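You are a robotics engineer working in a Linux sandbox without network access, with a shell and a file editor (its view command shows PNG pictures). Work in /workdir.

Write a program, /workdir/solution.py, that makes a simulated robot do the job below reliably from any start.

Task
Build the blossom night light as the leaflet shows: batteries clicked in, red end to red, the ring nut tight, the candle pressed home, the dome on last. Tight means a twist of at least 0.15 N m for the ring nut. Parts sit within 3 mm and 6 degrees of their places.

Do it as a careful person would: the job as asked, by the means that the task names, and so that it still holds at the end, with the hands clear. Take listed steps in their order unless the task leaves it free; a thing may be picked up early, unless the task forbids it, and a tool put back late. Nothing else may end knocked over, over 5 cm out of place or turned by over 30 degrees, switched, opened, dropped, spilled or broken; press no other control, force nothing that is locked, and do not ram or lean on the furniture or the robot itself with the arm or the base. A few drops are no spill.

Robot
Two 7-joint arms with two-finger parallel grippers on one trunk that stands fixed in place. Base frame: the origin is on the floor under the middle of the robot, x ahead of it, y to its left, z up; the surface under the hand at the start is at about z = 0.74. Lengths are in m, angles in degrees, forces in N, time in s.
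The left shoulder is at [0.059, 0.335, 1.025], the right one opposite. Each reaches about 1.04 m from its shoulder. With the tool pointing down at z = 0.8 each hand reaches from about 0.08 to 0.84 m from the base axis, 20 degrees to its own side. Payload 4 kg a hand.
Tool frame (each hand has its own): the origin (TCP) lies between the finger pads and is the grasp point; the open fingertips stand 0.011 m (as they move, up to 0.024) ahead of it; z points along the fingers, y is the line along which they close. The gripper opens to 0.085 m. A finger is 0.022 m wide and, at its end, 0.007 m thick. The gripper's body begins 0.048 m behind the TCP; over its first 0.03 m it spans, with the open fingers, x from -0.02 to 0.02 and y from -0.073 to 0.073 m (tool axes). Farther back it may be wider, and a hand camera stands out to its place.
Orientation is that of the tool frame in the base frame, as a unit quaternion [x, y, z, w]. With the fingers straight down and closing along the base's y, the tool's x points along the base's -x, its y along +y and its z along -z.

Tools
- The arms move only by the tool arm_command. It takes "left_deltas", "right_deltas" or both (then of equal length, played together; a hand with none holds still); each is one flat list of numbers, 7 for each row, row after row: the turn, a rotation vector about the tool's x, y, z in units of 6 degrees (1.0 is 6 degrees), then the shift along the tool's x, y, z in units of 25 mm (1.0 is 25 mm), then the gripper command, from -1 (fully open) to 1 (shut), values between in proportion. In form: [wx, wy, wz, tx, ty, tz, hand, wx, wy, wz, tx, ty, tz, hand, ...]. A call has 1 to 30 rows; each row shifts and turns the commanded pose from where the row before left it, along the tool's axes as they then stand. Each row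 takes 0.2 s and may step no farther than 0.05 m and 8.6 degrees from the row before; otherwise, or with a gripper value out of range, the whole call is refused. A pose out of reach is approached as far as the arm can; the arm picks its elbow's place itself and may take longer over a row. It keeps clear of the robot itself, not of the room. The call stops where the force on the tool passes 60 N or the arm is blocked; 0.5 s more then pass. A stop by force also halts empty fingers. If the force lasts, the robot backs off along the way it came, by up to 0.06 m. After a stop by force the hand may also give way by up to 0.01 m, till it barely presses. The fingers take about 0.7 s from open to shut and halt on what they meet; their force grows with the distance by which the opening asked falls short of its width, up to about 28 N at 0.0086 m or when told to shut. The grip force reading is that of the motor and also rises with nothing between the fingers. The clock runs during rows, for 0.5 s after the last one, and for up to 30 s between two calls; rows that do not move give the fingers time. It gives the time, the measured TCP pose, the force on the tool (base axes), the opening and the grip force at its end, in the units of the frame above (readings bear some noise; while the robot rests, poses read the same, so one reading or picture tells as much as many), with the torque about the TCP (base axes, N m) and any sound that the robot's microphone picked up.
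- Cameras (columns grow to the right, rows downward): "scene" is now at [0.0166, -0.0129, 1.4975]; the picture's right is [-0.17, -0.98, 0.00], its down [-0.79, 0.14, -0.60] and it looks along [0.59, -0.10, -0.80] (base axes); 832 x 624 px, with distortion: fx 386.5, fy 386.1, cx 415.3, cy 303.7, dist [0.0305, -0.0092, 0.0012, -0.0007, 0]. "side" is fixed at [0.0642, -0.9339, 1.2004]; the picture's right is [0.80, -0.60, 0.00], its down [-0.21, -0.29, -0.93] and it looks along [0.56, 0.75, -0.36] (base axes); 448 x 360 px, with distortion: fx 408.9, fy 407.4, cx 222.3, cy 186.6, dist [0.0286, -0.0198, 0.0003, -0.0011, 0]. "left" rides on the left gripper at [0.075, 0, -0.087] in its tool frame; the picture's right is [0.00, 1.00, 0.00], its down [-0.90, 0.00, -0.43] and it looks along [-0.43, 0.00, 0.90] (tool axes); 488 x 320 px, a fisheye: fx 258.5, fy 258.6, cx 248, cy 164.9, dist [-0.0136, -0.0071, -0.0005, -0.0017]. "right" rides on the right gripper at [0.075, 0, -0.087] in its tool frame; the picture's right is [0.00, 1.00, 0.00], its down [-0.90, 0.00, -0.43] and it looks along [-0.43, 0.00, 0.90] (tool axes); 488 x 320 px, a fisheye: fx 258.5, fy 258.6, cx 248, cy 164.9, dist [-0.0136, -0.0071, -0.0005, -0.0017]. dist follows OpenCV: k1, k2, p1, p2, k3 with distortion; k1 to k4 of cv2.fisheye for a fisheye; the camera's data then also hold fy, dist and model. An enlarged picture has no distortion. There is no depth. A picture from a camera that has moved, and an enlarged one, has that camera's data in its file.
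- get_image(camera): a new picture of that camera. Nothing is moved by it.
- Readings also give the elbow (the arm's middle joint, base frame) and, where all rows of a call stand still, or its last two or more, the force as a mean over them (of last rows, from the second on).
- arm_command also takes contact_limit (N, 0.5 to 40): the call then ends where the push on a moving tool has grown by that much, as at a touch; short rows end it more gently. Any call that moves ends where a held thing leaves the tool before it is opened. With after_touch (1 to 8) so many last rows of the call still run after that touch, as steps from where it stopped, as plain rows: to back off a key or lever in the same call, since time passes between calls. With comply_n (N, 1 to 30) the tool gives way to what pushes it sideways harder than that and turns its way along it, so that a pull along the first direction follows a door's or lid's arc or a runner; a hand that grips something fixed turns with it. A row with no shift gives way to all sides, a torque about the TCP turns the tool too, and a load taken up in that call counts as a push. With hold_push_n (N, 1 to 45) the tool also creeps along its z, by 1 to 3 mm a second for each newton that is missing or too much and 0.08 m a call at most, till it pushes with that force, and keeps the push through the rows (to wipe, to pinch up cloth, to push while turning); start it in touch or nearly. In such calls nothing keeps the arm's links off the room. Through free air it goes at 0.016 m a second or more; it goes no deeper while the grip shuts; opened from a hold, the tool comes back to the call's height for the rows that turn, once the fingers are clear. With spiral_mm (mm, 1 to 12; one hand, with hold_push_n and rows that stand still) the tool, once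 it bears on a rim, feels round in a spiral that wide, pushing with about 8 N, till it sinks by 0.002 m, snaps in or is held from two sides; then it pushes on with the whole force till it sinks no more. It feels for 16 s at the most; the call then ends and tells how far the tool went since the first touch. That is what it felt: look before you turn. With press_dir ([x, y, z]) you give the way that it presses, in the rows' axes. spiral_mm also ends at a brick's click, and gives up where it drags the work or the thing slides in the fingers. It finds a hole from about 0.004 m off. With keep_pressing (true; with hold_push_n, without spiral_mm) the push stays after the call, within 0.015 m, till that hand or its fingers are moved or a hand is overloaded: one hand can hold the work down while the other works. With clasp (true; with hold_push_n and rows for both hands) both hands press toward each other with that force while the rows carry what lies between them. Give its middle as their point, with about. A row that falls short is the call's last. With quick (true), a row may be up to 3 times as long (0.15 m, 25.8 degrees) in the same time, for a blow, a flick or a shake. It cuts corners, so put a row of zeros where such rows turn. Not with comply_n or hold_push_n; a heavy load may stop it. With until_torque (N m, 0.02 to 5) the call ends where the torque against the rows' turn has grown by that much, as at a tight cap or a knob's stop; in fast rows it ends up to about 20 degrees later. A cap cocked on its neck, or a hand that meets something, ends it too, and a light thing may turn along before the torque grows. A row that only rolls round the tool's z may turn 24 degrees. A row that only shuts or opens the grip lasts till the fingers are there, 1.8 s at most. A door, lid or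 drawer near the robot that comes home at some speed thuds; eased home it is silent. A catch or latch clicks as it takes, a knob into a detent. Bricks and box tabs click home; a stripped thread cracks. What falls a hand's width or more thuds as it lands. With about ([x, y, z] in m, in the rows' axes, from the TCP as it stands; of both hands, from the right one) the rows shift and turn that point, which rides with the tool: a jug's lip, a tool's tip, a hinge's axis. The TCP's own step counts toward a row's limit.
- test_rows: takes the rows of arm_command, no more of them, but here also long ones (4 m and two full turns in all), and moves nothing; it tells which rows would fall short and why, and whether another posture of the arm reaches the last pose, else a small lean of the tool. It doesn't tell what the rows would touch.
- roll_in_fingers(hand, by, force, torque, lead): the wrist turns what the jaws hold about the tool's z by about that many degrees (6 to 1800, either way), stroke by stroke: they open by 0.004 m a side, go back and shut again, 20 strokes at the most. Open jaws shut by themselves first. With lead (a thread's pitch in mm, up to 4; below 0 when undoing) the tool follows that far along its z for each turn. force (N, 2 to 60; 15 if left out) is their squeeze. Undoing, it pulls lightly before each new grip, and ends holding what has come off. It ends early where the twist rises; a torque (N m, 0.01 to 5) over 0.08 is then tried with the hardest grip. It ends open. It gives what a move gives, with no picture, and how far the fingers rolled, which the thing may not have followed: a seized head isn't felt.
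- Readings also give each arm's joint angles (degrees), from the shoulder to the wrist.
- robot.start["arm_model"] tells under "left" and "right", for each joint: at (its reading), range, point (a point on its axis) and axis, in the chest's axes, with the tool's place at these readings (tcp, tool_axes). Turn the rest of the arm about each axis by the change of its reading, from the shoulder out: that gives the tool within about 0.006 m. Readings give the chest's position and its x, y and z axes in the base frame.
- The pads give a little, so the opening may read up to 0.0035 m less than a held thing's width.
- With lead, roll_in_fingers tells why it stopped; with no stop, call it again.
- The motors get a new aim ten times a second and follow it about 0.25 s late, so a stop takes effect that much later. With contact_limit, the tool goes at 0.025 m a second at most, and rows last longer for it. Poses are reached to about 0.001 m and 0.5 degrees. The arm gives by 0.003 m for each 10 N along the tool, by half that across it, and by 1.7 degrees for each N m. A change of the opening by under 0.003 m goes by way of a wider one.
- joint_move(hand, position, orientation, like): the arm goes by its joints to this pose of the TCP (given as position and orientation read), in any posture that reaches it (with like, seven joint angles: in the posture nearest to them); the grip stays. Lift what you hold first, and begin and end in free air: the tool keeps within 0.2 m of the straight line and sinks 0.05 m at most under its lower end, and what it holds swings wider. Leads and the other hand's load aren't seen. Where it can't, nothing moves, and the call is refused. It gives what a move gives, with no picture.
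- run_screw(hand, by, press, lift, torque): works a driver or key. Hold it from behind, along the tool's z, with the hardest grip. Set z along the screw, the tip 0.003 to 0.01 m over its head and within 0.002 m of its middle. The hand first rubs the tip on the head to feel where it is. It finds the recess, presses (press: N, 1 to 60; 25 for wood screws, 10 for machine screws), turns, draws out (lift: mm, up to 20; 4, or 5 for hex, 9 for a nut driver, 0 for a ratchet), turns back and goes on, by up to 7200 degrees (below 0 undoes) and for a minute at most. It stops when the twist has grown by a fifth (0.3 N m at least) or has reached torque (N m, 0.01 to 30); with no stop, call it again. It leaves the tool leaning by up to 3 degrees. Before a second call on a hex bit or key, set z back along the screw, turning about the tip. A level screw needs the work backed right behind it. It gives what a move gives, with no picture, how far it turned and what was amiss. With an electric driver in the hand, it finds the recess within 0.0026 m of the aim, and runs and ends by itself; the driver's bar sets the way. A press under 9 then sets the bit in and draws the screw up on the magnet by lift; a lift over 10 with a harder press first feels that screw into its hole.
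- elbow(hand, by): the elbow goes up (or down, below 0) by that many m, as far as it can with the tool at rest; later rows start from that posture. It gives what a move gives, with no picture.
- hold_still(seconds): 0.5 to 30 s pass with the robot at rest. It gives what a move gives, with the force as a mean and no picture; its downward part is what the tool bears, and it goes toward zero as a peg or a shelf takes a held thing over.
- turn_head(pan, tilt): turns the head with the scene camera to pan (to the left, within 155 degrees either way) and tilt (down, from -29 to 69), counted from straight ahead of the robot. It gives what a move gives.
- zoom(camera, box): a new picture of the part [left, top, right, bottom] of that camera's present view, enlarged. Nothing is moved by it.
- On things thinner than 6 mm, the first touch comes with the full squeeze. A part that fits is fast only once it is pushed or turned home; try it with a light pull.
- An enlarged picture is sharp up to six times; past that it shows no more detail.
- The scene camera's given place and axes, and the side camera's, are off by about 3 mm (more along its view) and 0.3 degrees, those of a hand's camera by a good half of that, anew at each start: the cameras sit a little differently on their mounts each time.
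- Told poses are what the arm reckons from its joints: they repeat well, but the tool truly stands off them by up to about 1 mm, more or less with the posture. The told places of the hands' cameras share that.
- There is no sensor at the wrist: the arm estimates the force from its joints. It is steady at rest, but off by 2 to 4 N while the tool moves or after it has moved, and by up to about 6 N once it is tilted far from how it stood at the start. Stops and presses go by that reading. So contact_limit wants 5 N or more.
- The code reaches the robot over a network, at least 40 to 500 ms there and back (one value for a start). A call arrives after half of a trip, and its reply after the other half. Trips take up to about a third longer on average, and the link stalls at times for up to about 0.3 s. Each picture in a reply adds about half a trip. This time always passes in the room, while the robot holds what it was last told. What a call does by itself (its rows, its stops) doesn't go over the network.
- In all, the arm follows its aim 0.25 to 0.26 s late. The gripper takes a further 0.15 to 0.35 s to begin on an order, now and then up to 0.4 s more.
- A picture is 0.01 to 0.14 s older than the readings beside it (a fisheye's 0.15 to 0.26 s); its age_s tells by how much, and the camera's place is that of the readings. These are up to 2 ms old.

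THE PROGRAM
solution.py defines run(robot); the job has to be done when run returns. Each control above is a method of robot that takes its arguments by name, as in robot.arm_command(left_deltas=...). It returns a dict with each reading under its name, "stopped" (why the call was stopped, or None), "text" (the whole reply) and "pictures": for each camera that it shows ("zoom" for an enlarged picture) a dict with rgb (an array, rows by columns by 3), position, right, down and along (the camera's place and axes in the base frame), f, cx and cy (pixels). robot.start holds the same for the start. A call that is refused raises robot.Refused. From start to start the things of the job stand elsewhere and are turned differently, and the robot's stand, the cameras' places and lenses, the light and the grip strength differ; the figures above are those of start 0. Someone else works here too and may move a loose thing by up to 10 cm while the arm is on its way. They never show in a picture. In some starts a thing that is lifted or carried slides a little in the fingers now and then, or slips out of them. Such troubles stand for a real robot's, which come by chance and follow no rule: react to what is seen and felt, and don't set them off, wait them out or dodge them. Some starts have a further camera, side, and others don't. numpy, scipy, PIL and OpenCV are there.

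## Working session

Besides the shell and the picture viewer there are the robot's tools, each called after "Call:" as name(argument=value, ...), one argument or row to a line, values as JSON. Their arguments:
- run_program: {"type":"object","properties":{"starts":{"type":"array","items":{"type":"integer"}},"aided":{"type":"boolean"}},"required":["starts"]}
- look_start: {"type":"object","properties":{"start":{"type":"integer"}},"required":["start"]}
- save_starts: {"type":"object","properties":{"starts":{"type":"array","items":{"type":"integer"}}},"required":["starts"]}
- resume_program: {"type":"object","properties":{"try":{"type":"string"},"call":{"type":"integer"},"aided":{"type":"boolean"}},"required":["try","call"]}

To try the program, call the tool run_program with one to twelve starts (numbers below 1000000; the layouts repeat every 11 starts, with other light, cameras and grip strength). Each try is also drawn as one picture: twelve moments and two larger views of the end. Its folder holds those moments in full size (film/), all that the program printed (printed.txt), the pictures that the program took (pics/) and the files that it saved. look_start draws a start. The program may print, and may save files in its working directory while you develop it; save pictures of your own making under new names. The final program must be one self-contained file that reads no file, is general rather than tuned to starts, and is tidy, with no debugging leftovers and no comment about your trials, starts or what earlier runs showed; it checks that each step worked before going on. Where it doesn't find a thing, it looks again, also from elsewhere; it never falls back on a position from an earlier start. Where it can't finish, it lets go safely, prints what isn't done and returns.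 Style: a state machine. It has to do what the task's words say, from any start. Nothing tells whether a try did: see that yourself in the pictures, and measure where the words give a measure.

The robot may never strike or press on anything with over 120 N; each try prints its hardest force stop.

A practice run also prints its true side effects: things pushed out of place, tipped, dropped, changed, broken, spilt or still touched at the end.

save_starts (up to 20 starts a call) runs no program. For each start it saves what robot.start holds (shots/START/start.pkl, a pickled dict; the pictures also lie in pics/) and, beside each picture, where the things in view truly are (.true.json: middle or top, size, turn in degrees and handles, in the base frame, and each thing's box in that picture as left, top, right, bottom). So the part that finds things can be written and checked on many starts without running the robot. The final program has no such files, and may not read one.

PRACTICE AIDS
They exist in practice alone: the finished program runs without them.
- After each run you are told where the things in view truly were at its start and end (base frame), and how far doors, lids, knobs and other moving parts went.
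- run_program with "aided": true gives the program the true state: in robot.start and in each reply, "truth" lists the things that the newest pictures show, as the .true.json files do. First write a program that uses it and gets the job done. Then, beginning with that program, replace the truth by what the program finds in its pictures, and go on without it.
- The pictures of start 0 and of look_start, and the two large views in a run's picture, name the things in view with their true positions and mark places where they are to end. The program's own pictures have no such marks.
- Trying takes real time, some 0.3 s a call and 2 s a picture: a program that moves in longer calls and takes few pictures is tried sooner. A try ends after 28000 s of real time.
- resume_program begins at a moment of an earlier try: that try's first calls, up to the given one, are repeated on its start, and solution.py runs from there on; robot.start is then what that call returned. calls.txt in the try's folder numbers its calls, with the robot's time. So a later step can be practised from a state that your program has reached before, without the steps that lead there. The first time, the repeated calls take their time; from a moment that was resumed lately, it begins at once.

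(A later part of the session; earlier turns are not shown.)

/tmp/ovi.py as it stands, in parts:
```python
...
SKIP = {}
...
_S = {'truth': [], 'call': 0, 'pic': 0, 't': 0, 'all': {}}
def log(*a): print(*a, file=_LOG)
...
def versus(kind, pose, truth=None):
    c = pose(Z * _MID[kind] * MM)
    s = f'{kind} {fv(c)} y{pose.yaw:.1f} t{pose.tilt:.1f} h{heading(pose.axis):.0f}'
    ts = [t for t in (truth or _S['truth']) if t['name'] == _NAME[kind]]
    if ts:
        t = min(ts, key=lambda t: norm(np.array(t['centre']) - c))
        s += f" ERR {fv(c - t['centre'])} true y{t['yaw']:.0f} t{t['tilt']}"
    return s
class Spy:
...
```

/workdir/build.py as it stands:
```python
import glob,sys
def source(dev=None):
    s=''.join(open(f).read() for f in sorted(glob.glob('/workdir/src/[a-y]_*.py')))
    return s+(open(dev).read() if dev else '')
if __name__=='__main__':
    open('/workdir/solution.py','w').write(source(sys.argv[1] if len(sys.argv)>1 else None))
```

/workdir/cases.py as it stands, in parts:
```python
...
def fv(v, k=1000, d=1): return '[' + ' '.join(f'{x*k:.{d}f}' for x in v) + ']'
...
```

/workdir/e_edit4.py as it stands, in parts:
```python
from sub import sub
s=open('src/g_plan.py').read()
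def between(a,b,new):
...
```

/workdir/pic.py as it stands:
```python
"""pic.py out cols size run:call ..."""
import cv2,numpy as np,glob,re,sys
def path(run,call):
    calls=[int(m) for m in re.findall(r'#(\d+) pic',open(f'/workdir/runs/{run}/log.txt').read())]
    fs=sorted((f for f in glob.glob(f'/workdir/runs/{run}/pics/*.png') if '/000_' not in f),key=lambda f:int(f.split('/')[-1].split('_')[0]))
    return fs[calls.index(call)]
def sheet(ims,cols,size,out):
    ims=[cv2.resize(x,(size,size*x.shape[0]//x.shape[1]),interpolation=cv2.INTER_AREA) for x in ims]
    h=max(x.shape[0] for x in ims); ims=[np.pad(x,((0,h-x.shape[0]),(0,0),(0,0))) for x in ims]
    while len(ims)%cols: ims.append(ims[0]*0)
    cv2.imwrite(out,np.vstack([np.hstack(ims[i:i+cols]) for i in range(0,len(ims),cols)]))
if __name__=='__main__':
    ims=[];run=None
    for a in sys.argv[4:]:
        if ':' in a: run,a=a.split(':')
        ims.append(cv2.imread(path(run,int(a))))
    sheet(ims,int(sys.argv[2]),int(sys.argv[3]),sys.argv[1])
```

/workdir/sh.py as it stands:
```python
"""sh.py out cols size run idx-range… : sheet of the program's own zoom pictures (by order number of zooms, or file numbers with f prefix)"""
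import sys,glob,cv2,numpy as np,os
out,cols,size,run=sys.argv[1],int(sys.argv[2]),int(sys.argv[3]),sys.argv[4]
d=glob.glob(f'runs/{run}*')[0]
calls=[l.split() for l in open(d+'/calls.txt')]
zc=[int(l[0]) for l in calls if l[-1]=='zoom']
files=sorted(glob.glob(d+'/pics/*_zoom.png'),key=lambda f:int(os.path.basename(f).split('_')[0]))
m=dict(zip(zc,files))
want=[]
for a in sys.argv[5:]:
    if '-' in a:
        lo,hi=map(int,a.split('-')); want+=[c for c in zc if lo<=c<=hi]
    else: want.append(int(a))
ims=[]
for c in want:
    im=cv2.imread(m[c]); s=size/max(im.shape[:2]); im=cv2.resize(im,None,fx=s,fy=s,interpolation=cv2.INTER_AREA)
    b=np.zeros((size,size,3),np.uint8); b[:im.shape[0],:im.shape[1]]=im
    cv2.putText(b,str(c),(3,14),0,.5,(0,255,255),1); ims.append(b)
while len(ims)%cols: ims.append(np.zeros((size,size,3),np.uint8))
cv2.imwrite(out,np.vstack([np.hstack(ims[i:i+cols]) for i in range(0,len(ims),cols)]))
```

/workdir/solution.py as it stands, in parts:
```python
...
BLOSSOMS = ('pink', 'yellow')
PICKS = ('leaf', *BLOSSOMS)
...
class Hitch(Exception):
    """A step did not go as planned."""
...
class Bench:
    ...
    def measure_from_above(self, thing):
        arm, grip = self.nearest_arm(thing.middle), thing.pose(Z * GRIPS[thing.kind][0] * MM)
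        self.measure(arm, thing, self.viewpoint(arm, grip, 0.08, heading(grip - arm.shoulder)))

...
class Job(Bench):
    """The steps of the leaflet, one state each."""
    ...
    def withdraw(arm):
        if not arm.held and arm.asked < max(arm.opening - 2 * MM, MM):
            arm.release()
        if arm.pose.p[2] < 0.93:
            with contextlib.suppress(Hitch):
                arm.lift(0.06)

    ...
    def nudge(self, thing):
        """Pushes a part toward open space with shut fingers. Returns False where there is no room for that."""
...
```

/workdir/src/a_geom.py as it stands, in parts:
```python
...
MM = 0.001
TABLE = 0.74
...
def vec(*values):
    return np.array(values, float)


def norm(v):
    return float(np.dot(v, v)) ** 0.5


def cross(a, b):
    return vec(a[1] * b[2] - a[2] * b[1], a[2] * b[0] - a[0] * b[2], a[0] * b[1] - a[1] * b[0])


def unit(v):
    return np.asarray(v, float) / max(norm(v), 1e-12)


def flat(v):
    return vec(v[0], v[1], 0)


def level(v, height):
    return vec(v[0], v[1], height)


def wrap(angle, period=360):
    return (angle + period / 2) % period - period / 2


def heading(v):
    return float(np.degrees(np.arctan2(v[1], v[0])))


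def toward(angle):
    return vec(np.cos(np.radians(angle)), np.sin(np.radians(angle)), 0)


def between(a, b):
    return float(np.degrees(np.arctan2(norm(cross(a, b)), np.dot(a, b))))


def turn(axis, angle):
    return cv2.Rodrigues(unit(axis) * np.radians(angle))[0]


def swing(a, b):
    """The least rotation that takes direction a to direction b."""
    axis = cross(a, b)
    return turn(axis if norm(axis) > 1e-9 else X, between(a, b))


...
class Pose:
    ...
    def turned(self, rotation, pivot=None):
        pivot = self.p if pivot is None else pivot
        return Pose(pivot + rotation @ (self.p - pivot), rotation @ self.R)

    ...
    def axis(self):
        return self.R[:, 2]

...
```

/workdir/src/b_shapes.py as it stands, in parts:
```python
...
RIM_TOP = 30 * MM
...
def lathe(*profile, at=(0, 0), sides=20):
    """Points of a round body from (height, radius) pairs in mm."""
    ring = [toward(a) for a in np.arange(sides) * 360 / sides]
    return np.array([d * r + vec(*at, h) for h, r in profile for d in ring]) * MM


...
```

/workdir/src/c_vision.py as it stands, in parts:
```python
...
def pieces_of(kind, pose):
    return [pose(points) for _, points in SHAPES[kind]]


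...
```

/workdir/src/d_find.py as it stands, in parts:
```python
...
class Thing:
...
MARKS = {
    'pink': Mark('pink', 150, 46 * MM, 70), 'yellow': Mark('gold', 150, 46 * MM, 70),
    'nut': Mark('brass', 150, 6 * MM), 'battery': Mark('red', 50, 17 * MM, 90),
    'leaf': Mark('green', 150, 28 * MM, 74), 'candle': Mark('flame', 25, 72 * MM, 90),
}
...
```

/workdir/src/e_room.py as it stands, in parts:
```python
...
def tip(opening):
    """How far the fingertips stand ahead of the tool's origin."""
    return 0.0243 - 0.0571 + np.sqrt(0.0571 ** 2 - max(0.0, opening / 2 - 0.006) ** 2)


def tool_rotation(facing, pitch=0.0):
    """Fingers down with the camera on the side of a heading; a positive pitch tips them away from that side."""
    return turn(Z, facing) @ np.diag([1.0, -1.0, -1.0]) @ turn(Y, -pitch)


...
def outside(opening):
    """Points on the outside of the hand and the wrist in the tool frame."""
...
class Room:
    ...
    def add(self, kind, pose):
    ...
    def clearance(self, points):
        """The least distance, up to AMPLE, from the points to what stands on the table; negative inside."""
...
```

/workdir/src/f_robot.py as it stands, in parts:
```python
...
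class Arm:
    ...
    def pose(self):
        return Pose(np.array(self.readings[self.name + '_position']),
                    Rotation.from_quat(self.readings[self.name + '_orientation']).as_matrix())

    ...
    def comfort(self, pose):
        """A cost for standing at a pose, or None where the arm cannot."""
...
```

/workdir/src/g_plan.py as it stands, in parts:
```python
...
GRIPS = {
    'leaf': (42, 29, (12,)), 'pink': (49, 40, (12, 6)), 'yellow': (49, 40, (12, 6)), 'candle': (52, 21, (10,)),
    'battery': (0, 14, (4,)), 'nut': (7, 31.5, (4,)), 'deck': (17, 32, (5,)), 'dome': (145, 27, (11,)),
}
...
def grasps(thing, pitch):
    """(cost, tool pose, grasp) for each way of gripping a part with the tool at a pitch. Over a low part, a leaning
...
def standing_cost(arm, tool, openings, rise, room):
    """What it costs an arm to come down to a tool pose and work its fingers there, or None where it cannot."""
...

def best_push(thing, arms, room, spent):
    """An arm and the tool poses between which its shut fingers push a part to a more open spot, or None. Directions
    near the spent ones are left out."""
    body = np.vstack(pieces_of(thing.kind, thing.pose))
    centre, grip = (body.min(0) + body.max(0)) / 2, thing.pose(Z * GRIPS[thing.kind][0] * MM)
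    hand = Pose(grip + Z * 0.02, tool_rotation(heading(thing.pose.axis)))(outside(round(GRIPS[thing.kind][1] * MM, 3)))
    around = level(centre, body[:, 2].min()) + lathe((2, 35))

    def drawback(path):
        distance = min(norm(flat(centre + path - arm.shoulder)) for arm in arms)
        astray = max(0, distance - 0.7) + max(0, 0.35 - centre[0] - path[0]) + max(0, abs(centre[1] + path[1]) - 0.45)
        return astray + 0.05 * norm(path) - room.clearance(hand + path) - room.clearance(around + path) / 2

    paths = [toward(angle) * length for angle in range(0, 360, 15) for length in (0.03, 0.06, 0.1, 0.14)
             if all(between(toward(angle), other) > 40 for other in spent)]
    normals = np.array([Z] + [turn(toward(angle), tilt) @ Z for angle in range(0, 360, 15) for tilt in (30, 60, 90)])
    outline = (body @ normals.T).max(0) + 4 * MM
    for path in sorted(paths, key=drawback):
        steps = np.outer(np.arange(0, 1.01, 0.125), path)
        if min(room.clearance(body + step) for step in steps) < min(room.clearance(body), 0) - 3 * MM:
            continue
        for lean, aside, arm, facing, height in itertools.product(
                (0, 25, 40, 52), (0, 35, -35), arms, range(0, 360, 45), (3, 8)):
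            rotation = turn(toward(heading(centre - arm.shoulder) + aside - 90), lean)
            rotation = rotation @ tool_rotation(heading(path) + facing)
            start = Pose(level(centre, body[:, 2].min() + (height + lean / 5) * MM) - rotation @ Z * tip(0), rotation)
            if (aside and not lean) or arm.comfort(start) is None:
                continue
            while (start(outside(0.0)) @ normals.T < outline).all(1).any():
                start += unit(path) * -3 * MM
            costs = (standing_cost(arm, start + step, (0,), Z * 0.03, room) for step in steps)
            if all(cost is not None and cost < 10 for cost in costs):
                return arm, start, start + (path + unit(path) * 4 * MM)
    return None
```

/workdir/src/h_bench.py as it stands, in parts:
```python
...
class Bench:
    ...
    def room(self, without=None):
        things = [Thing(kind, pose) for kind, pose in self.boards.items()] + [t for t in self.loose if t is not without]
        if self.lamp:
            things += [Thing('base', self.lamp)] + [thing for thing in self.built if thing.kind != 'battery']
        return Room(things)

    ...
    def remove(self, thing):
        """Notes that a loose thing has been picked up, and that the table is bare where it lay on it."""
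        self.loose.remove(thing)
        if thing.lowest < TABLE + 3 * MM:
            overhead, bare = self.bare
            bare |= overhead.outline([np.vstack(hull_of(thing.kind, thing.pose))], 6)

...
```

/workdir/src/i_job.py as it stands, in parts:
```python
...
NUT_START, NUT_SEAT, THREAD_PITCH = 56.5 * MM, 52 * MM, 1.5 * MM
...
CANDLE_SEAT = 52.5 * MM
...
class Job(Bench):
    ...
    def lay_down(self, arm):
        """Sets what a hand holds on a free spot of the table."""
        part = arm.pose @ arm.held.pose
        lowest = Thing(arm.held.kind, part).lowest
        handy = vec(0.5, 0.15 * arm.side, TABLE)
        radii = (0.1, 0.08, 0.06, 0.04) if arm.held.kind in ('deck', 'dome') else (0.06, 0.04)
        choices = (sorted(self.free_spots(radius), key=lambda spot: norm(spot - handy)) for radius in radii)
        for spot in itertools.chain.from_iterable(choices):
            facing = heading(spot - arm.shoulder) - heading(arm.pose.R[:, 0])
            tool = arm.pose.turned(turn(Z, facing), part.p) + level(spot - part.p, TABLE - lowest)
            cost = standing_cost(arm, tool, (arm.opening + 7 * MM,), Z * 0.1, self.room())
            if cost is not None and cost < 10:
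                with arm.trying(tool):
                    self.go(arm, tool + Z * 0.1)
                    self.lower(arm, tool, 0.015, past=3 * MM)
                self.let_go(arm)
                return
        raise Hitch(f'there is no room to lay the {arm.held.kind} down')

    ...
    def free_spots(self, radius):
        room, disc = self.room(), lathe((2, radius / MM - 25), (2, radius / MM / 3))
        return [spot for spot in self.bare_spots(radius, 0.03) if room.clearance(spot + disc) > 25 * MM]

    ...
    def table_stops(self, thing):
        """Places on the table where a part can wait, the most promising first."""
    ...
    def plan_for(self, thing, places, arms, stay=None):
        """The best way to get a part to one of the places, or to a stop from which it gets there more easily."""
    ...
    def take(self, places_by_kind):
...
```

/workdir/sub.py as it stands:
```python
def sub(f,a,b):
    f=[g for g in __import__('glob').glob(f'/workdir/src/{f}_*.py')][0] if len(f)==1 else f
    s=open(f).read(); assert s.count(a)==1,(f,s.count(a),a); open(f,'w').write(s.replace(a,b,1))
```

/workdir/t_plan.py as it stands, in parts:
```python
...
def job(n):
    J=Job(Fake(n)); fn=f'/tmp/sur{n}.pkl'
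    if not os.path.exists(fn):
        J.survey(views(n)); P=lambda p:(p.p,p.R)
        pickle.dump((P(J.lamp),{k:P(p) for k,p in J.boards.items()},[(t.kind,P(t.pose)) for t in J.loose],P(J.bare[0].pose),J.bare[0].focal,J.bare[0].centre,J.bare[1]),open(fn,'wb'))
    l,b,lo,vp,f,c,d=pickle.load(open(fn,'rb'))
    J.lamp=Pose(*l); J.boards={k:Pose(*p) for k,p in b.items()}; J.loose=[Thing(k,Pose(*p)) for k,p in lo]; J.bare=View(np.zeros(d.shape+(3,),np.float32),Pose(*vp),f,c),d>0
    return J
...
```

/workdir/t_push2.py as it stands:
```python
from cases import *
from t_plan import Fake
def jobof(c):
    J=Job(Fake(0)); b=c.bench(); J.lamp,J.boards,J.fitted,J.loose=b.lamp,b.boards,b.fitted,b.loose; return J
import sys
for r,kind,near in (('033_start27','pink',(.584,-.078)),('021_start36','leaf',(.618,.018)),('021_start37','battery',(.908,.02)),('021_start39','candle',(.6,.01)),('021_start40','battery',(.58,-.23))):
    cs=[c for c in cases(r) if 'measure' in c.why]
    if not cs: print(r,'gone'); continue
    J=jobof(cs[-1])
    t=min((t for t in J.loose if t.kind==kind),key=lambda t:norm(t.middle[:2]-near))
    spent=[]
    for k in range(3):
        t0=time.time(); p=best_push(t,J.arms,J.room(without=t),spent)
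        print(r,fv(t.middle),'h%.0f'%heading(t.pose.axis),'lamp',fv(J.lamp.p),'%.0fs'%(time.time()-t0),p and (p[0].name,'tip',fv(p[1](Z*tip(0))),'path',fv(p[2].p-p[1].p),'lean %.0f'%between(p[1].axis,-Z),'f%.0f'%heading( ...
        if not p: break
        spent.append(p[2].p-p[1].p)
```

```bash
cd /workdir && cat > e_edit19.py <<'EOF'
from sub import sub
sub('g', '''    for path in sorted(paths, key=drawback):
        steps = np.outer(np.arange(0, 1.01, 0.125), path)
        if min(room.clearance(body + step) for step in steps) < min(room.clearance(body), 0) - 3 * MM:
            continue
        for lean, aside, arm, facing, height in itertools.product(
                (0, 25, 40, 52), (0, 35, -35), arms, range(0, 360, 45), (3, 8)):
            rotation = turn(toward(heading(centre - arm.shoulder) + aside - 90), lean)
            rotation = rotation @ tool_rotation(heading(path) + facing)
            start = Pose(level(centre, body[:, 2].min() + (height + lean / 5) * MM) - rotation @ Z * tip(0), rotation)
''', '''    for off_centre, path in itertools.product((0, 0.012, -0.012, 0.022, -0.022), sorted(paths, key=drawback)):
        steps, across = np.outer(np.arange(0, 1.01, 0.125), path), cross(Z, unit(path))
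        blocked = min(room.clearance(body + step) for step in steps) < min(room.clearance(body), 0) - 3 * MM
        if blocked or abs(off_centre) > np.ptp(body @ across) / 2:
            continue
        for lean, aside, arm, facing, height in itertools.product(
                (0, 25, 40, 52), (0, 35, -35), arms, range(0, 360, 45), (3, 8)):
            rotation = turn(toward(heading(centre - arm.shoulder) + aside - 90), lean)
            rotation = rotation @ tool_rotation(heading(path) + facing)
            aim = level(centre + across * off_centre, body[:, 2].min() + (height + lean / 5) * MM)
            start = Pose(aim - rotation @ Z * tip(0), rotation)
''')
EOF
python3 e_edit19.py && OMP_NUM_THREADS=1 timeout 500 python3 t_push2.py; sed -n 1,90p src/b_shapes.py | grep -n "class Thing" -A48; grep -n "def settled" -A16 src/*.py
```

```text
033_start27 [603.8 -77.2 798.4] h4 lamp [585.6 -99.2 740.0] 13s ('left', 'tip', '[547.6 -65.1 783.0]', 'path', '[104.0 0.0 0.0]', 'lean 0', 'f90')
033_start27 [603.8 -77.2 798.4] h4 lamp [585.6 -99.2 740.0] 8s ('left', 'tip', '[552.7 -94.1 793.0]', 'path', '[45.3 45.3 0.0]', 'lean 25', 'f43')
033_start27 [603.8 -77.2 798.4] h4 lamp [585.6 -99.2 740.0] 13s ('left', 'tip', '[635.4 -108.9 788.0]', 'path', '[-45.3 45.3 0.0]', 'lean 25', 'f-137')
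021_start36 [619.7 23.6 750.0] h82 lamp [651.5 -195.9 740.0] 0s ('left', 'tip', '[622.4 -19.9 743.0]', 'path', '[0.0 144.0 0.0]', 'lean 0', 'f90')
021_start36 [619.7 23.6 750.0] h82 lamp [651.5 -195.9 740.0] 0s ('left', 'tip', '[632.5 56.8 756.0]', 'path', '[-8.8 -32.8 0.0]', 'lean 40', 'f-100')
021_start36 [619.7 23.6 750.0] h82 lamp [651.5 -195.9 740.0] 0s None
021_start37 [892.4 17.9 747.2] h-171 lamp [576.7 -201.5 740.0] 12s ('left', 'tip', '[902.0 29.2 758.4]', 'path', '[24.0 24.0 0.0]', 'lean 52', 'f76')
021_start37 [892.4 17.9 747.2] h-171 lamp [576.7 -201.5 740.0] 12s ('left', 'tip', '[926.0 36.3 758.4]', 'path', '[-101.8 101.8 0.0]', 'lean 52', 'f-39')
021_start37 [892.4 17.9 747.2] h-171 lamp [576.7 -201.5 740.0] 4s None
021_start39 [570.7 4.0 750.5] h-171 lamp [612.2 -89.4 740.0] 6s ('left', 'tip', '[647.1 8.0 743.0]', 'path', '[-32.8 8.8 0.0]', 'lean 0', 'f-105')
021_start39 [570.7 4.0 750.5] h-171 lamp [612.2 -89.4 740.0] 0s None
021_start40 [597.5 -227.0 761.2] h-8 lamp [578.2 -187.6 740.0] 3s ('right', 'tip', '[547.3 -229.1 770.0]', 'path', '[29.4 17.0 0.0]', 'lean 40', 'f112')
021_start40 [597.5 -227.0 761.2] h-8 lamp [578.2 -187.6 740.0] 7s None
src/d_find.py:155:def settled(thing):
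src/d_find.py-156-    """A part as it comes to rest when it is let go: a pick's stem sinks to the table."""
src/d_find.py-157-    excess = thing.pose.tilt - MARKS[thing.kind].lean if thing.kind in PICKS and thing.lying else 0
src/d_find.py-158-    return Thing(thing.kind, thing.pose.turned(turn(cross(thing.pose.axis, Z), excess), thing.middle))
src/d_find.py-159-
src/d_find.py-160-
src/d_find.py-161-def is_free_standing(thing, fixtures):
src/d_find.py-162-    """False for what is only printed on the leaflet or is a fitting of the base."""
src/d_find.py-163-    if 'leaflet' in fixtures:
src/d_find.py-164-        x, y, _ = fixtures['leaflet'].inverse()(thing.pose.p)
src/d_find.py-165-        if x > 8 * MM and abs(y) < 210 * MM:
src/d_find.py-166-            return False
src/d_find.py-167-    return True
src/d_find.py-168-
src/d_find.py-169-
src/d_find.py-170-def table_grid(step):
src/d_find.py-171-    """Points on the part of the table where things can be."""
```

```bash
cd /workdir && cat > e_edit20.py <<'EOF'
import re
s=open('src/g_plan.py').read()
i=s.index('def best_push')
s=s[:i]+'''def best_push(thing, arms, room, spent):
    """An arm and the tool poses between which its shut fingers push a part to a more open spot, or None. Directions
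    near the spent ones are left out."""
    body = np.vstack(pieces_of(thing.kind, thing.pose))
    centre, grip = (body.min(0) + body.max(0)) / 2, thing.pose(Z * GRIPS[thing.kind][0] * MM)
    hand = Pose(grip + Z * 0.02, tool_rotation(heading(thing.pose.axis)))(outside(round(GRIPS[thing.kind][1] * MM, 3)))
    around = level(centre, body[:, 2].min()) + lathe((2, 35))
    normals = np.array([Z] + [turn(toward(angle), tilt) @ Z for angle in range(0, 360, 15) for tilt in (30, 60, 90)])
    outline = (body @ normals.T).max(0)

    def overlap(tool):
        return (outline - tool(outside(0.0)) @ normals.T).min(1).max()

    def astray(path):
        distance = min(norm(flat(centre + path - arm.shoulder)) for arm in arms)
        return max(0, distance - 0.7) + max(0, 0.35 - centre[0] - path[0]) + max(0, abs(centre[1] + path[1]) - 0.45)

    def drawback(path):
        return astray(path) + 0.05 * norm(path) - room.clearance(hand + path) - room.clearance(around + path) / 2

    paths = [toward(angle) * length for angle in range(0, 360, 15) for length in (0.03, 0.06, 0.1, 0.14)
             if all(between(toward(angle), other) > 40 for other in spent)]
    paths = sorted((path for path in paths if astray(path) < astray(path * 0) + 15 * MM), key=drawback)
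    for off_centre, path in itertools.product(vec(0, 12, -12, 22, -22) * MM, paths):
        steps, across = np.outer(np.arange(0, 1.01, 0.125), path), cross(Z, unit(path))
        blocked = min(room.clearance(body + step) for step in steps) < min(room.clearance(body), 0) - 3 * MM
        if blocked or abs(off_centre) > np.ptp(body @ across) / 2:
            continue
        for lean, aside, arm, facing, height in itertools.product(
                (0, 25, 40, 52), (0, 35, -35), arms, range(0, 360, 45), (3, 8)):
            rotation = turn(toward(heading(centre - arm.shoulder) + aside - 90), lean)
            rotation = rotation @ tool_rotation(heading(path) + facing)
            aim = level(centre + across * off_centre, body[:, 2].min() + (height + lean / 5) * MM)
            start = Pose(aim - rotation @ Z * tip(0), rotation)
            if (aside and not lean) or arm.comfort(start) is None or overlap(start) < 2 * MM:
                continue
            while overlap(start) > -4 * MM:
                start += unit(path) * -3 * MM
            costs = (standing_cost(arm, start + step, (0,), Z * 0.03, room) for step in steps)
            if all(cost is not None and cost < 10 for cost in costs):
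                return arm, start, start + (path + unit(path) * 4 * MM)
    return None


'''
open('src/g_plan.py','w').write(s)
EOF
tail -c 60 src/g_plan.py | od -c | tail -4; python3 e_edit20.py && OMP_NUM_THREADS=1 timeout 500 python3 t_push2.py
```

```text
0000020   t   h       +       u   n   i   t   (   p   a   t   h   )    
0000040   *       4       *       M   M   )  \n                   r   e
0000060   t   u   r   n       N   o   n   e  \n  \n  \n
0000074
033_start27 [603.8 -77.2 798.4] h4 lamp [585.6 -99.2 740.0] 17s ('left', 'tip', '[547.6 -65.1 783.0]', 'path', '[104.0 0.0 0.0]', 'lean 0', 'f90')
033_start27 [603.8 -77.2 798.4] h4 lamp [585.6 -99.2 740.0] 12s ('left', 'tip', '[552.7 -94.1 793.0]', 'path', '[45.3 45.3 0.0]', 'lean 25', 'f43')
033_start27 [603.8 -77.2 798.4] h4 lamp [585.6 -99.2 740.0] 18s ('left', 'tip', '[635.4 -108.9 788.0]', 'path', '[-45.3 45.3 0.0]', 'lean 25', 'f-137')
021_start36 [619.7 23.6 750.0] h82 lamp [651.5 -195.9 740.0] 0s ('left', 'tip', '[622.4 -19.9 743.0]', 'path', '[0.0 144.0 0.0]', 'lean 0', 'f90')
021_start36 [619.7 23.6 750.0] h82 lamp [651.5 -195.9 740.0] 0s ('left', 'tip', '[632.5 56.8 756.0]', 'path', '[-8.8 -32.8 0.0]', 'lean 40', 'f-100')
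021_start36 [619.7 23.6 750.0] h82 lamp [651.5 -195.9 740.0] 0s None
021_start37 [892.4 17.9 747.2] h-171 lamp [576.7 -201.5 740.0] 39s None
021_start39 [570.7 4.0 750.5] h-171 lamp [612.2 -89.4 740.0] 8s ('left', 'tip', '[647.1 8.0 743.0]', 'path', '[-32.8 8.8 0.0]', 'lean 0', 'f-105')
021_start39 [570.7 4.0 750.5] h-171 lamp [612.2 -89.4 740.0] 0s None
021_start40 [597.5 -227.0 761.2] h-8 lamp [578.2 -187.6 740.0] 12s None
```

```bash
cd /workdir && cat > t_ondeck.py <<'EOF'
from cases import *
from t_plan import job
n=int(sys.argv[1]); rng=np.random.default_rng(n)
J=job(n)
J.loose=[t for t in J.loose if t.kind in('dome',)]
J.fitted={'deck':Thing('deck',Pose(Z*RIM_TOP)),'nut':Thing('nut',Pose(Z*NUT_SEAT)),'candle':Thing('candle',Pose(Z*CANDLE_SEAT))}
k=0
while k<int(sys.argv[2]):
    kind=rng.choice(['pink','leaf']); h=rng.uniform(0,360); r=rng.uniform(15,60); a=rng.uniform(0,360)
    R=turn(Z,h)@turn(Y,MARKS[kind].lean); mid=J.lamp.p+toward(a)*r*MM
    pose=Pose(mid-flat(R@Z)*25*MM+Z*(RIM_TOP+10*MM+2.5*MM),R)
    body=np.vstack(pieces_of(kind,pose)); line=pose(np.outer(np.linspace(0,.04,9),Z))
    rad=np.linalg.norm((np.vstack([body,line])-J.lamp.p)[:,:2],axis=1)
    if rad.min()<17*MM or rad.min()>26*MM or np.linalg.norm((line-J.lamp.p)[:,:2],axis=1).max()>72*MM: continue
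    k+=1
    t=Thing(kind,pose); J.loose.append(t); t0=time.time()
    p=J.plan_for(t,J.table_stops(t),J.arms)
    s=f'{kind} r{r:.0f} a{a:.0f} rel{wrap(h-a):.0f} near{rad.min()*1000:.0f} '
    if p: s+=f'grip c{p.cost:.0f} w{p.grasp.width*1000:.0f} l{between(p.take.axis,-Z):.0f}'
    else:
        q=best_push(t,J.arms,J.room(without=t),[])
        s+='NONE' if not q else f'push {fv(q[2].p-q[1].p,d=0)} rel{wrap(heading(q[2].p-q[1].p)-a):.0f} lean {between(q[1].axis,-Z):.0f}'
    print(s,'%.0fs'%(time.time()-t0),flush=True); J.loose.remove(t)
EOF
export OMP_NUM_THREADS=1; (timeout 280 python3 t_ondeck.py 0 20 > /tmp/o0.txt 2>&1 &  timeout 280 python3 t_ondeck.py 5 20 > /tmp/o5.txt 2>&1; wait); cat /tmp/o0.txt /tmp/o5.txt
```

```text
leaf r34 a10 rel98 near21 grip c33 w12 l16 0s
pink r44 a222 rel20 near23 grip c1 w40 l0 0s
pink r41 a116 rel13 near18 grip c1 w40 l8 0s
leaf r31 a38 rel-59 near22 grip c3 w29 l0 0s
leaf r34 a223 rel-43 near21 grip c24 w29 l8 0s
leaf r39 a283 rel-104 near24 grip c31 w12 l8 0s
leaf r39 a188 rel-119 near20 grip c31 w12 l0 0s
leaf r42 a346 rel-139 near22 grip c31 w12 l0 0s
pink r49 a330 rel-1 near26 grip c1 w40 l8 0s
pink r51 a33 rel149 near20 grip c10 w12 l0 0s
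pink r24 a291 rel-83 near20 grip c8 w40 l17 0s
leaf r37 a152 rel129 near18 grip c31 w12 l0 0s
leaf r31 a150 rel-69 near24 grip c26 w29 l8 0s
pink r33 a0 rel40 near19 grip c1 w40 l0 0s
leaf r47 a106 rel-155 near25 grip c27 w29 l12 0s
leaf r36 a154 rel-128 near17 grip c31 w12 l0 0s
leaf r35 a212 rel59 near25 grip c2 w29 l0 0s
leaf r42 a251 rel164 near20 grip c31 w12 l0 0s
leaf r36 a92 rel118 near18 grip c31 w12 l0 0s
pink r49 a232 rel-148 near18 grip c9 w12 l0 0s
leaf r38 a103 rel-172 near18 grip c31 w12 l0 0s
pink r35 a351 rel94 near23 grip c33 w12 l16 1s
leaf r47 a0 rel6 near23 grip c3 w29 l0 0s
leaf r35 a73 rel108 near19 grip c32 w12 l8 0s
pink r35 a288 rel-36 near19 grip c1 w40 l8 0s
pink r48 a243 rel-156 near19 grip c10 w12 l0 0s
pink r46 a229 rel170 near17 grip c7 w40 l18 0s
leaf r33 a199 rel106 near18 grip c32 w12 l8 0s
pink r39 a93 rel-43 near25 grip c1 w40 l0 0s
leaf r30 a334 rel96 near19 push [-37 -139 0] rel-79 lean 0 2s
leaf r42 a265 rel-122 near23 grip c31 w12 l0 0s
pink r47 a123 rel12 near24 grip c1 w40 l8 0s
leaf r39 a114 rel147 near18 grip c31 w12 l0 0s
leaf r40 a242 rel-153 near18 grip c31 w12 l0 0s
pink r35 a99 rel99 near21 grip c32 w12 l8 0s
pink r43 a332 rel115 near18 grip c9 w12 l0 0s
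pink r27 a83 rel-61 near19 grip c1 w40 l0 0s
pink r46 a94 rel-119 near20 grip c9 w12 l0 0s
pink r39 a66 rel-41 near24 grip c1 w40 l0 0s
leaf r47 a68 rel-162 near26 grip c24 w29 l8 0s
```

```bash
cd /workdir && cat > t_lay.py <<'EOF'
from cases import *
from t_plan import job
J=job(1)
class Done(Exception): pass
def go(arm,pose,without=None): raise Done(pose)
J.go=go
for kind in ('yellow','leaf'):
  for pitch in (-56,-40,-24,0,24,40,56):
    for ai,arm in enumerate(J.arms[:1]):
        t=Thing(kind,Pose(vec(.5,.2,TABLE+2.5*MM),turn(Y,MARKS[kind].lean)))
        seen=set()
        for cost,tool,g in grasps(t,pitch):
            key=tuple(np.round(g.pose.axis,1))
            if key in seen or abs(g.pose.axis[1])>.01 or g.width<20*MM: continue
            seen.add(key)
            put=tool.turned(swing(t.pose.axis,Z))+Z*.2
            if between(put.axis,-Z)>53: continue
            arm.held=g; arm.readings[arm.name+'_position']=put.p; arm.readings[arm.name+'_orientation']=Rotation.from_matrix(put.R).as_quat(); arm.readings[arm.name+'_opening']=g.width
            t0=time.time()
            try: J.lay_down(arm)
            except Done as d:
                p=d.args[0]; r=f'{fv(p.p,d=0)} lean {between(p.axis,-Z):.0f} part tilt {(p@g.pose).tilt:.0f}'
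            except Hitch as h: r=str(h)
            print(kind,pitch,'axis in tool',fv(g.pose.axis,1,2),'put lean %.0f'%between(put.axis,-Z),'->',r,'%.0fs'%(time.time()-t0))
EOF
OMP_NUM_THREADS=1 timeout 280 python3 t_lay.py; cat runs/031_start111/printed.txt
```

```text
yellow -56 axis in tool [-0.24 -0.00 -0.97] put lean 14 -> [392 159 899] lean 14 part tilt 0 0s
yellow -40 axis in tool [-0.50 -0.00 -0.87] put lean 30 -> [395 158 898] lean 30 part tilt 0 0s
yellow -24 axis in tool [-0.72 -0.00 -0.69] put lean 46 -> [397 157 896] lean 46 part tilt 0 0s
yellow 24 axis in tool [0.72 0.00 -0.69] put lean 46 -> [566 -464 896] lean 46 part tilt 0 0s
yellow 40 axis in tool [0.50 0.00 -0.87] put lean 30 -> [626 -196 898] lean 30 part tilt 0 0s
yellow 56 axis in tool [0.24 0.00 -0.97] put lean 14 -> [418 -48 899] lean 14 part tilt 0 0s
leaf -56 axis in tool [-0.31 -0.00 -0.95] put lean 18 -> [395 158 899] lean 18 part tilt 0 0s
leaf -40 axis in tool [-0.56 -0.00 -0.83] put lean 34 -> [398 156 896] lean 34 part tilt 0 0s
leaf -24 axis in tool [-0.77 -0.00 -0.64] put lean 50 -> [400 186 892] lean 50 part tilt 0 0s
leaf 24 axis in tool [0.77 0.00 -0.64] put lean 50 -> there is no room to lay the leaf down 0s
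leaf 40 axis in tool [0.56 0.00 -0.83] put lean 34 -> [683 -194 896] lean 34 part tilt 0 0s
leaf 56 axis in tool [0.31 0.00 -0.95] put lean 18 -> [447 -136 899] lean 18 part tilt 0 0s
While planting the blossoms: the fingers did not close on the yellow
While planting the blossoms: the yellow pick does not find its hole
While planting the blossoms: the right arm did not get where it was sent (stopped in row 2 (right hand): the arm was blocked (hand on something outside); the commanded pose is now the measured one)
While planting the blossoms: there is no room to lay the yellow down
While planting the blossoms: there is no room to lay the yellow down
The night light is built.
```

```bash
cd /workdir && cat > e_edit21.py <<'EOF'
from sub import sub
sub('i', '''        choices = (sorted(self.free_spots(radius), key=lambda spot: norm(spot - handy)) for radius in radii)
        for spot in itertools.chain.from_iterable(choices):
            facing = heading(spot - arm.shoulder) - heading(arm.pose.R[:, 0])
''', '''        spots = [spot for radius in radii for spot in sorted(self.free_spots(radius), key=lambda s: norm(s - handy))]
        for spot, aside in itertools.product(spots, (0, 65, -65, 130, -130)):
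            facing = heading(spot - arm.shoulder) + aside - heading(arm.pose.R[:, 0])
''')
EOF
python3 e_edit21.py && OMP_NUM_THREADS=1 timeout 280 python3 t_lay.py; awk '{printf "%s:%s:%s ", $1,$2,substr($4,1,3)} END {print ""}' runs/031_start111/calls.txt | cut -c5200-7600
```

```text
yellow -56 axis in tool [-0.24 -0.00 -0.97] put lean 14 -> [392 159 899] lean 14 part tilt 0 0s
yellow -40 axis in tool [-0.50 -0.00 -0.87] put lean 30 -> [395 158 898] lean 30 part tilt 0 0s
yellow -24 axis in tool [-0.72 -0.00 -0.69] put lean 46 -> [397 157 896] lean 46 part tilt 0 0s
yellow 24 axis in tool [0.72 0.00 -0.69] put lean 46 -> [397 163 896] lean 46 part tilt 0 0s
yellow 40 axis in tool [0.50 0.00 -0.87] put lean 30 -> [395 162 898] lean 30 part tilt 0 0s
yellow 56 axis in tool [0.24 0.00 -0.97] put lean 14 -> [388 158 899] lean 14 part tilt 0 0s
leaf -56 axis in tool [-0.31 -0.00 -0.95] put lean 18 -> [395 158 899] lean 18 part tilt 0 0s
leaf -40 axis in tool [-0.56 -0.00 -0.83] put lean 34 -> [398 156 896] lean 34 part tilt 0 0s
leaf -24 axis in tool [-0.77 -0.00 -0.64] put lean 50 -> [399 167 892] lean 50 part tilt 0 0s
leaf 24 axis in tool [0.77 0.00 -0.64] put lean 50 -> [400 164 892] lean 50 part tilt 0 0s
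leaf 40 axis in tool [0.56 0.00 -0.83] put lean 34 -> [399 164 896] lean 34 part tilt 0 0s
leaf 56 axis in tool [0.31 0.00 -0.95] put lean 18 -> [386 157 899] lean 18 part tilt 0 0s
84:627.9:arm 385:633.3:arm 386:633.5:zoo 387:635.6:arm 388:635.8:zoo 389:641.1:arm 390:643.2:arm 391:645.0:arm 392:645.2:zoo 393:647.1:arm 394:650.6:arm 395:650.8:zoo 396:651.2:zoo 397:653.1:arm 398:653.3:zoo 399:653.7:zoo 400:655.6:arm 401:657.5:arm 402:658.4:arm 403:659.3:arm 404:661.0:arm 405:661.9:arm 406:662.8:arm 407:664.6:arm 408:665.5:arm 409:666.4:arm 410:668.1:arm 411:669.0:arm 412:669.9:arm 413:671.8:arm 414:672.6:arm 415:673.5:arm 416:675.6:arm 417:676.5:arm 418:677.5:arm 419:679.3:arm 420:680.2:arm 421:681.7:arm 422:689.2:arm 423:690.6:arm 424:690.8:zoo 425:695.4:arm 426:695.6:zoo 427:701.5:arm 428:701.7:zoo 429:702.1:zoo 430:704.1:arm 431:705.8:arm 432:706.7:arm 433:707.6:arm 434:709.4:arm 435:710.3:arm 436:711.2:arm 437:712.8:arm 438:713.7:arm 439:714.6:arm 440:716.4:arm 441:717.3:arm 442:718.2:arm 443:719.8:arm 444:720.7:arm 445:721.6:arm 446:723.2:arm 447:724.1:arm 448:725.1:arm 449:726.8:arm 450:727.6:arm 451:729.1:arm 452:736.9:arm 453:738.0:arm 454:738.2:zoo 455:742.6:arm 456:742.9:zoo 457:748.6:arm 458:748.8:zoo 459:749.2:zoo 460:751.0:arm 461:752.9:arm 462:753.8:arm 463:754.7:arm 464:756.3:arm 465:757.4:arm 466:758.3:arm 467:760.2:arm 468:761.1:arm 469:762.0:arm 470:763.5:arm 471:764.4:arm 472:765.3:arm 473:767.1:arm 474:768.1:arm 475:769.0:arm 476:770.8:arm 477:771.9:arm 478:772.9:arm 479:774.8:arm 480:775.7:arm 481:777.2:arm 482:779.1:arm 483:785.7:arm 484:785.9:zoo 485:793.8:arm 486:794.0:zoo 487:794.4:zoo 488:796.3:arm 489:798.0:arm 490:798.9:arm 491:799.8:arm 492:801.5:arm 493:802.4:arm 494:803.3:arm 495:805.0:arm 496:805.9:arm 497:806.8:arm 498:808.5:arm 499:809.5:arm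 500:810.4:arm 501:812.1:arm 502:813.0:arm 503:813.9:arm 504:815.6:arm 505:816.5:arm 506:817.5:arm 507:819.3:arm 508:820.2:arm 509:821.7:arm 510:830.0:arm 511:831.0:arm 512:831.1:zoo 513:836.2:arm 514:836.4:zoo 515:843.0:arm 516:844.6:arm 517:846.4:arm 518:848.8:arm 519:850.3:arm 520:859.6:joi 521:864.9:arm 522:869.0:arm 523:870.7:arm 524:872.0:arm 525:873.7:arm 526:878.4:arm 527:880.0:arm 528:880.2:zoo 529:880.6:zoo 530:880.9:zoo 531:881.2:zoo 532:881.5:zoo 533:881.9:zoo 534:891.3:arm 535:891.5:zoo 536:894.0:arm 537:894.2:zoo 538:897.8:arm 539:899.9:arm 540:901.6:arm 541:901.9:zoo 542:903.7:arm 543:909.8:arm 544:910.0:zoo 545:910.5:zoo 546:912.5:arm 547:914.3:arm 548:915.2:arm 549:916.1:arm 550:919.3:arm 551:920.6:arm 552:920.8:zoo 553:922.7:arm 554:924.4:arm 555:928.
```

```bash
cd /workdir && python3 sh.py v/a.png 5 300 031_start111 386-426 428 429 458 459 484 486 487 512 514
```

```text
(no output)
```

View /workdir/v/a.png

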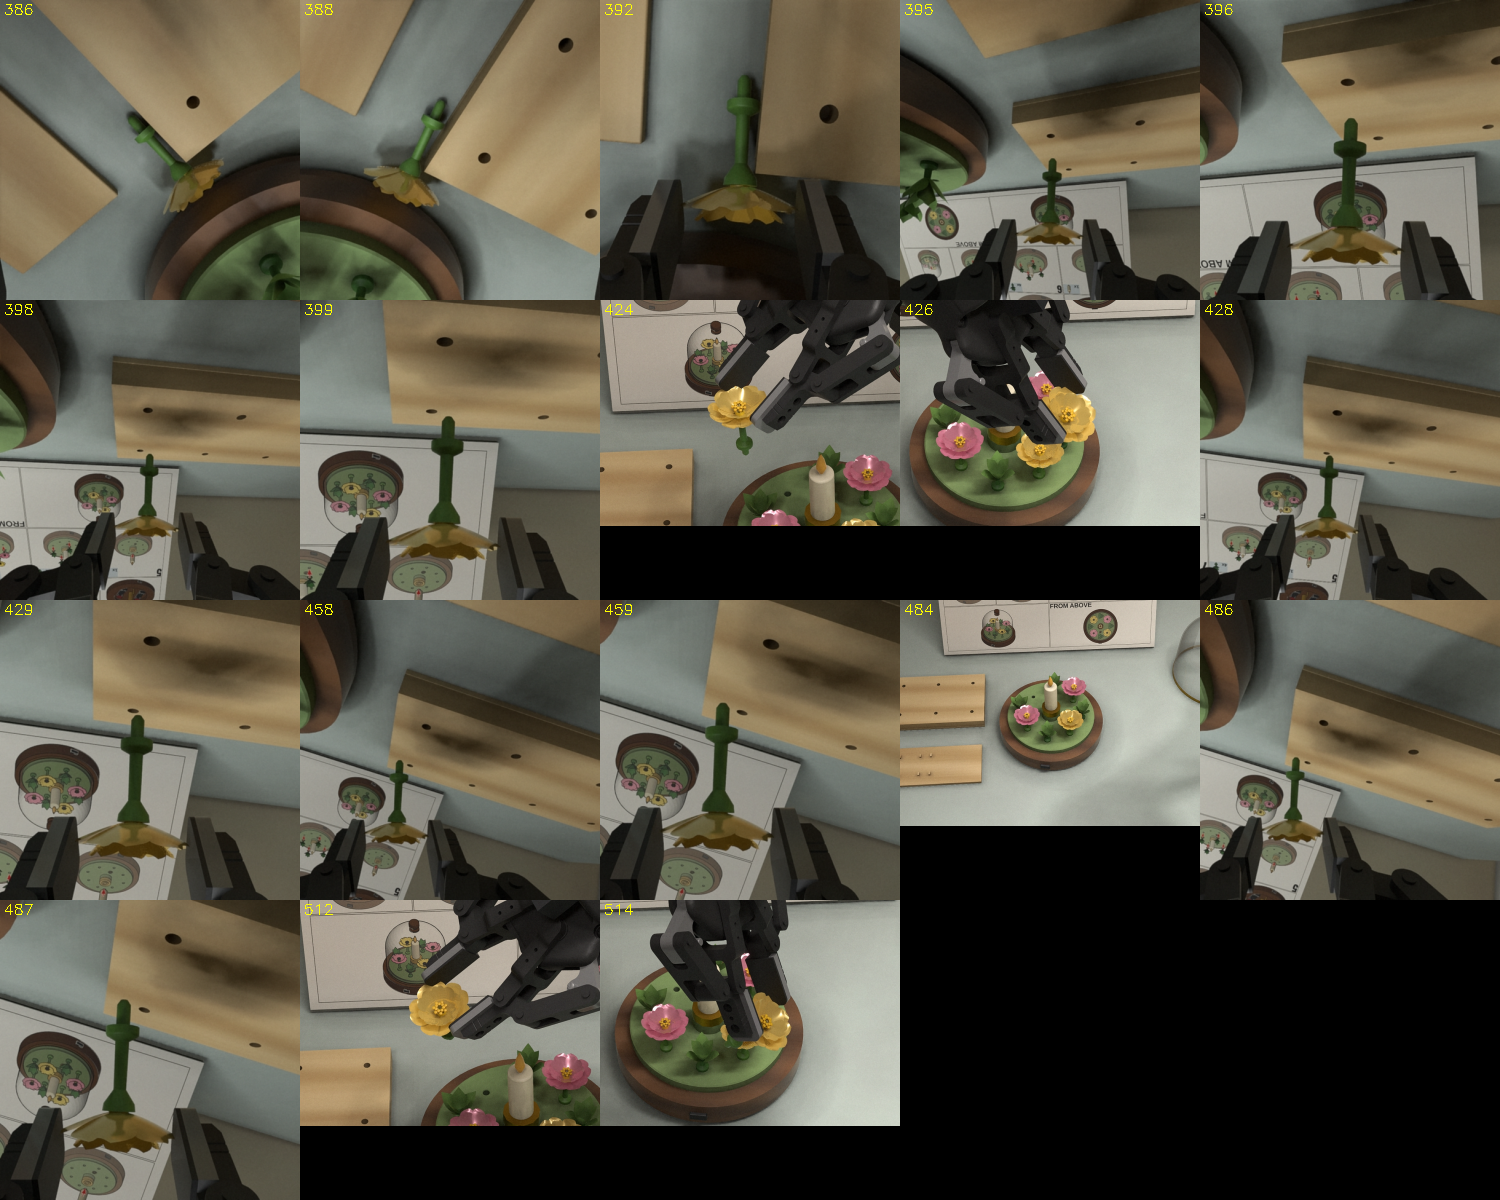

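```bash
cd /workdir && cat > inj3.py <<'EOF'

# ---- forced setbacks (aided practice only)
_I = {'drops': {}, 'nudges': 0, 'lays': 0}
_getattr = Spy.__getattr__
def _spy(s, name):
    f = _getattr(s, name)
    def call(**k):
        j = _S['job']; key = next((x for x in k if x.endswith('deltas')), None)
        arm = key and j.arms[key.startswith('right')]
        stack = [x.name for x in _tb.extract_stack()]
        if arm and arm.held and 'travel' in stack and 'approach' in stack and 'park' not in stack and len(k[key]) > 35 and j.plan.place.frame == 'lamp':
            kind = 'blossom' if arm.held.kind in BLOSSOMS else arm.held.kind
            n, p = _I['drops'].get(kind, (0, 0))
            if n and _I['rng'].random() < p:
                _I['drops'][kind] = (n - 1, p)
                rows = np.array(k[key]).reshape(-1, 7)[:26]
                at = len(rows) - int(_I['rng'].integers(0, 3))
                rows = np.vstack([rows[:at + 3], np.zeros((4, 7))]); rows[:, 6] = 1
                rows[at:, 6] = max(-1, 1 - 2 * (arm.opening + .012) / .085)
                log(f'INJECT {kind} row {at} of {len(k[key]) // 7}')
                k[key] = [float(x) for x in rows.ravel()]
                r = dict(f(**k)); r['text'] += ' left the tool'; arm.asked = r[arm.name + '_opening']
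                return r
        return f(**k)
    return call
Spy.__getattr__ = _spy
_fetch = Job.fetch
def _f(self, thing, places):
    if thing.lying and thing.kind in PICKS and _I['nudges'] and _I.get('last') != 'nudge':
        if not thing.measured: self.measure_from_above(thing)
        _I['nudges'] -= 1; _I['last'] = 'nudge'
        log('INJECT nudge', versus(thing.kind, thing.pose), 'from lamp', fv(thing.middle - self.lamp.p))
        log('nudged', self.nudge(thing), self.pushes and fv(self.pushes[-1][1]))
        raise Hitch('forced nudge')
    _I['last'] = 'fetch'
    return _fetch(self, thing, places)
Job.fetch = _f
_probe = Job.probe
def _p(self, arm, tool, *a, **k):
    if _I['lays'] and arm.held.kind in PICKS and between(tool.axis, -Z) > 22:
        _I['lays'] -= 1
        log('INJECT lay_down at lean', between(tool.axis, -Z), fv(arm.held.pose.axis, 1, 2))
        self.withdraw(arm); self.lay_down(arm)
        raise Hitch('forced lay_down')
    return _probe(self, arm, tool, *a, **k)
Job.probe = _p
_run = run
def run(robot):
    if 'truth' in robot.start:
        _I['rng'] = np.random.default_rng(int(robot.start['pictures']['scene']['rgb'].sum() % 100000))
        _I.update(drops={'leaf': (2, .6), 'blossom': (1, .6)}, nudges=3, lays=1)
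        SKIP.update(fit_battery='DECK', inspect='DONE')
    _run(robot)
EOF
cat ov.py inj3.py > /tmp/ovi.py; python3 build.py /tmp/ovi.py; python3 -c "import ast;ast.parse(open('solution.py').read())"
```

```text
(no output)
```

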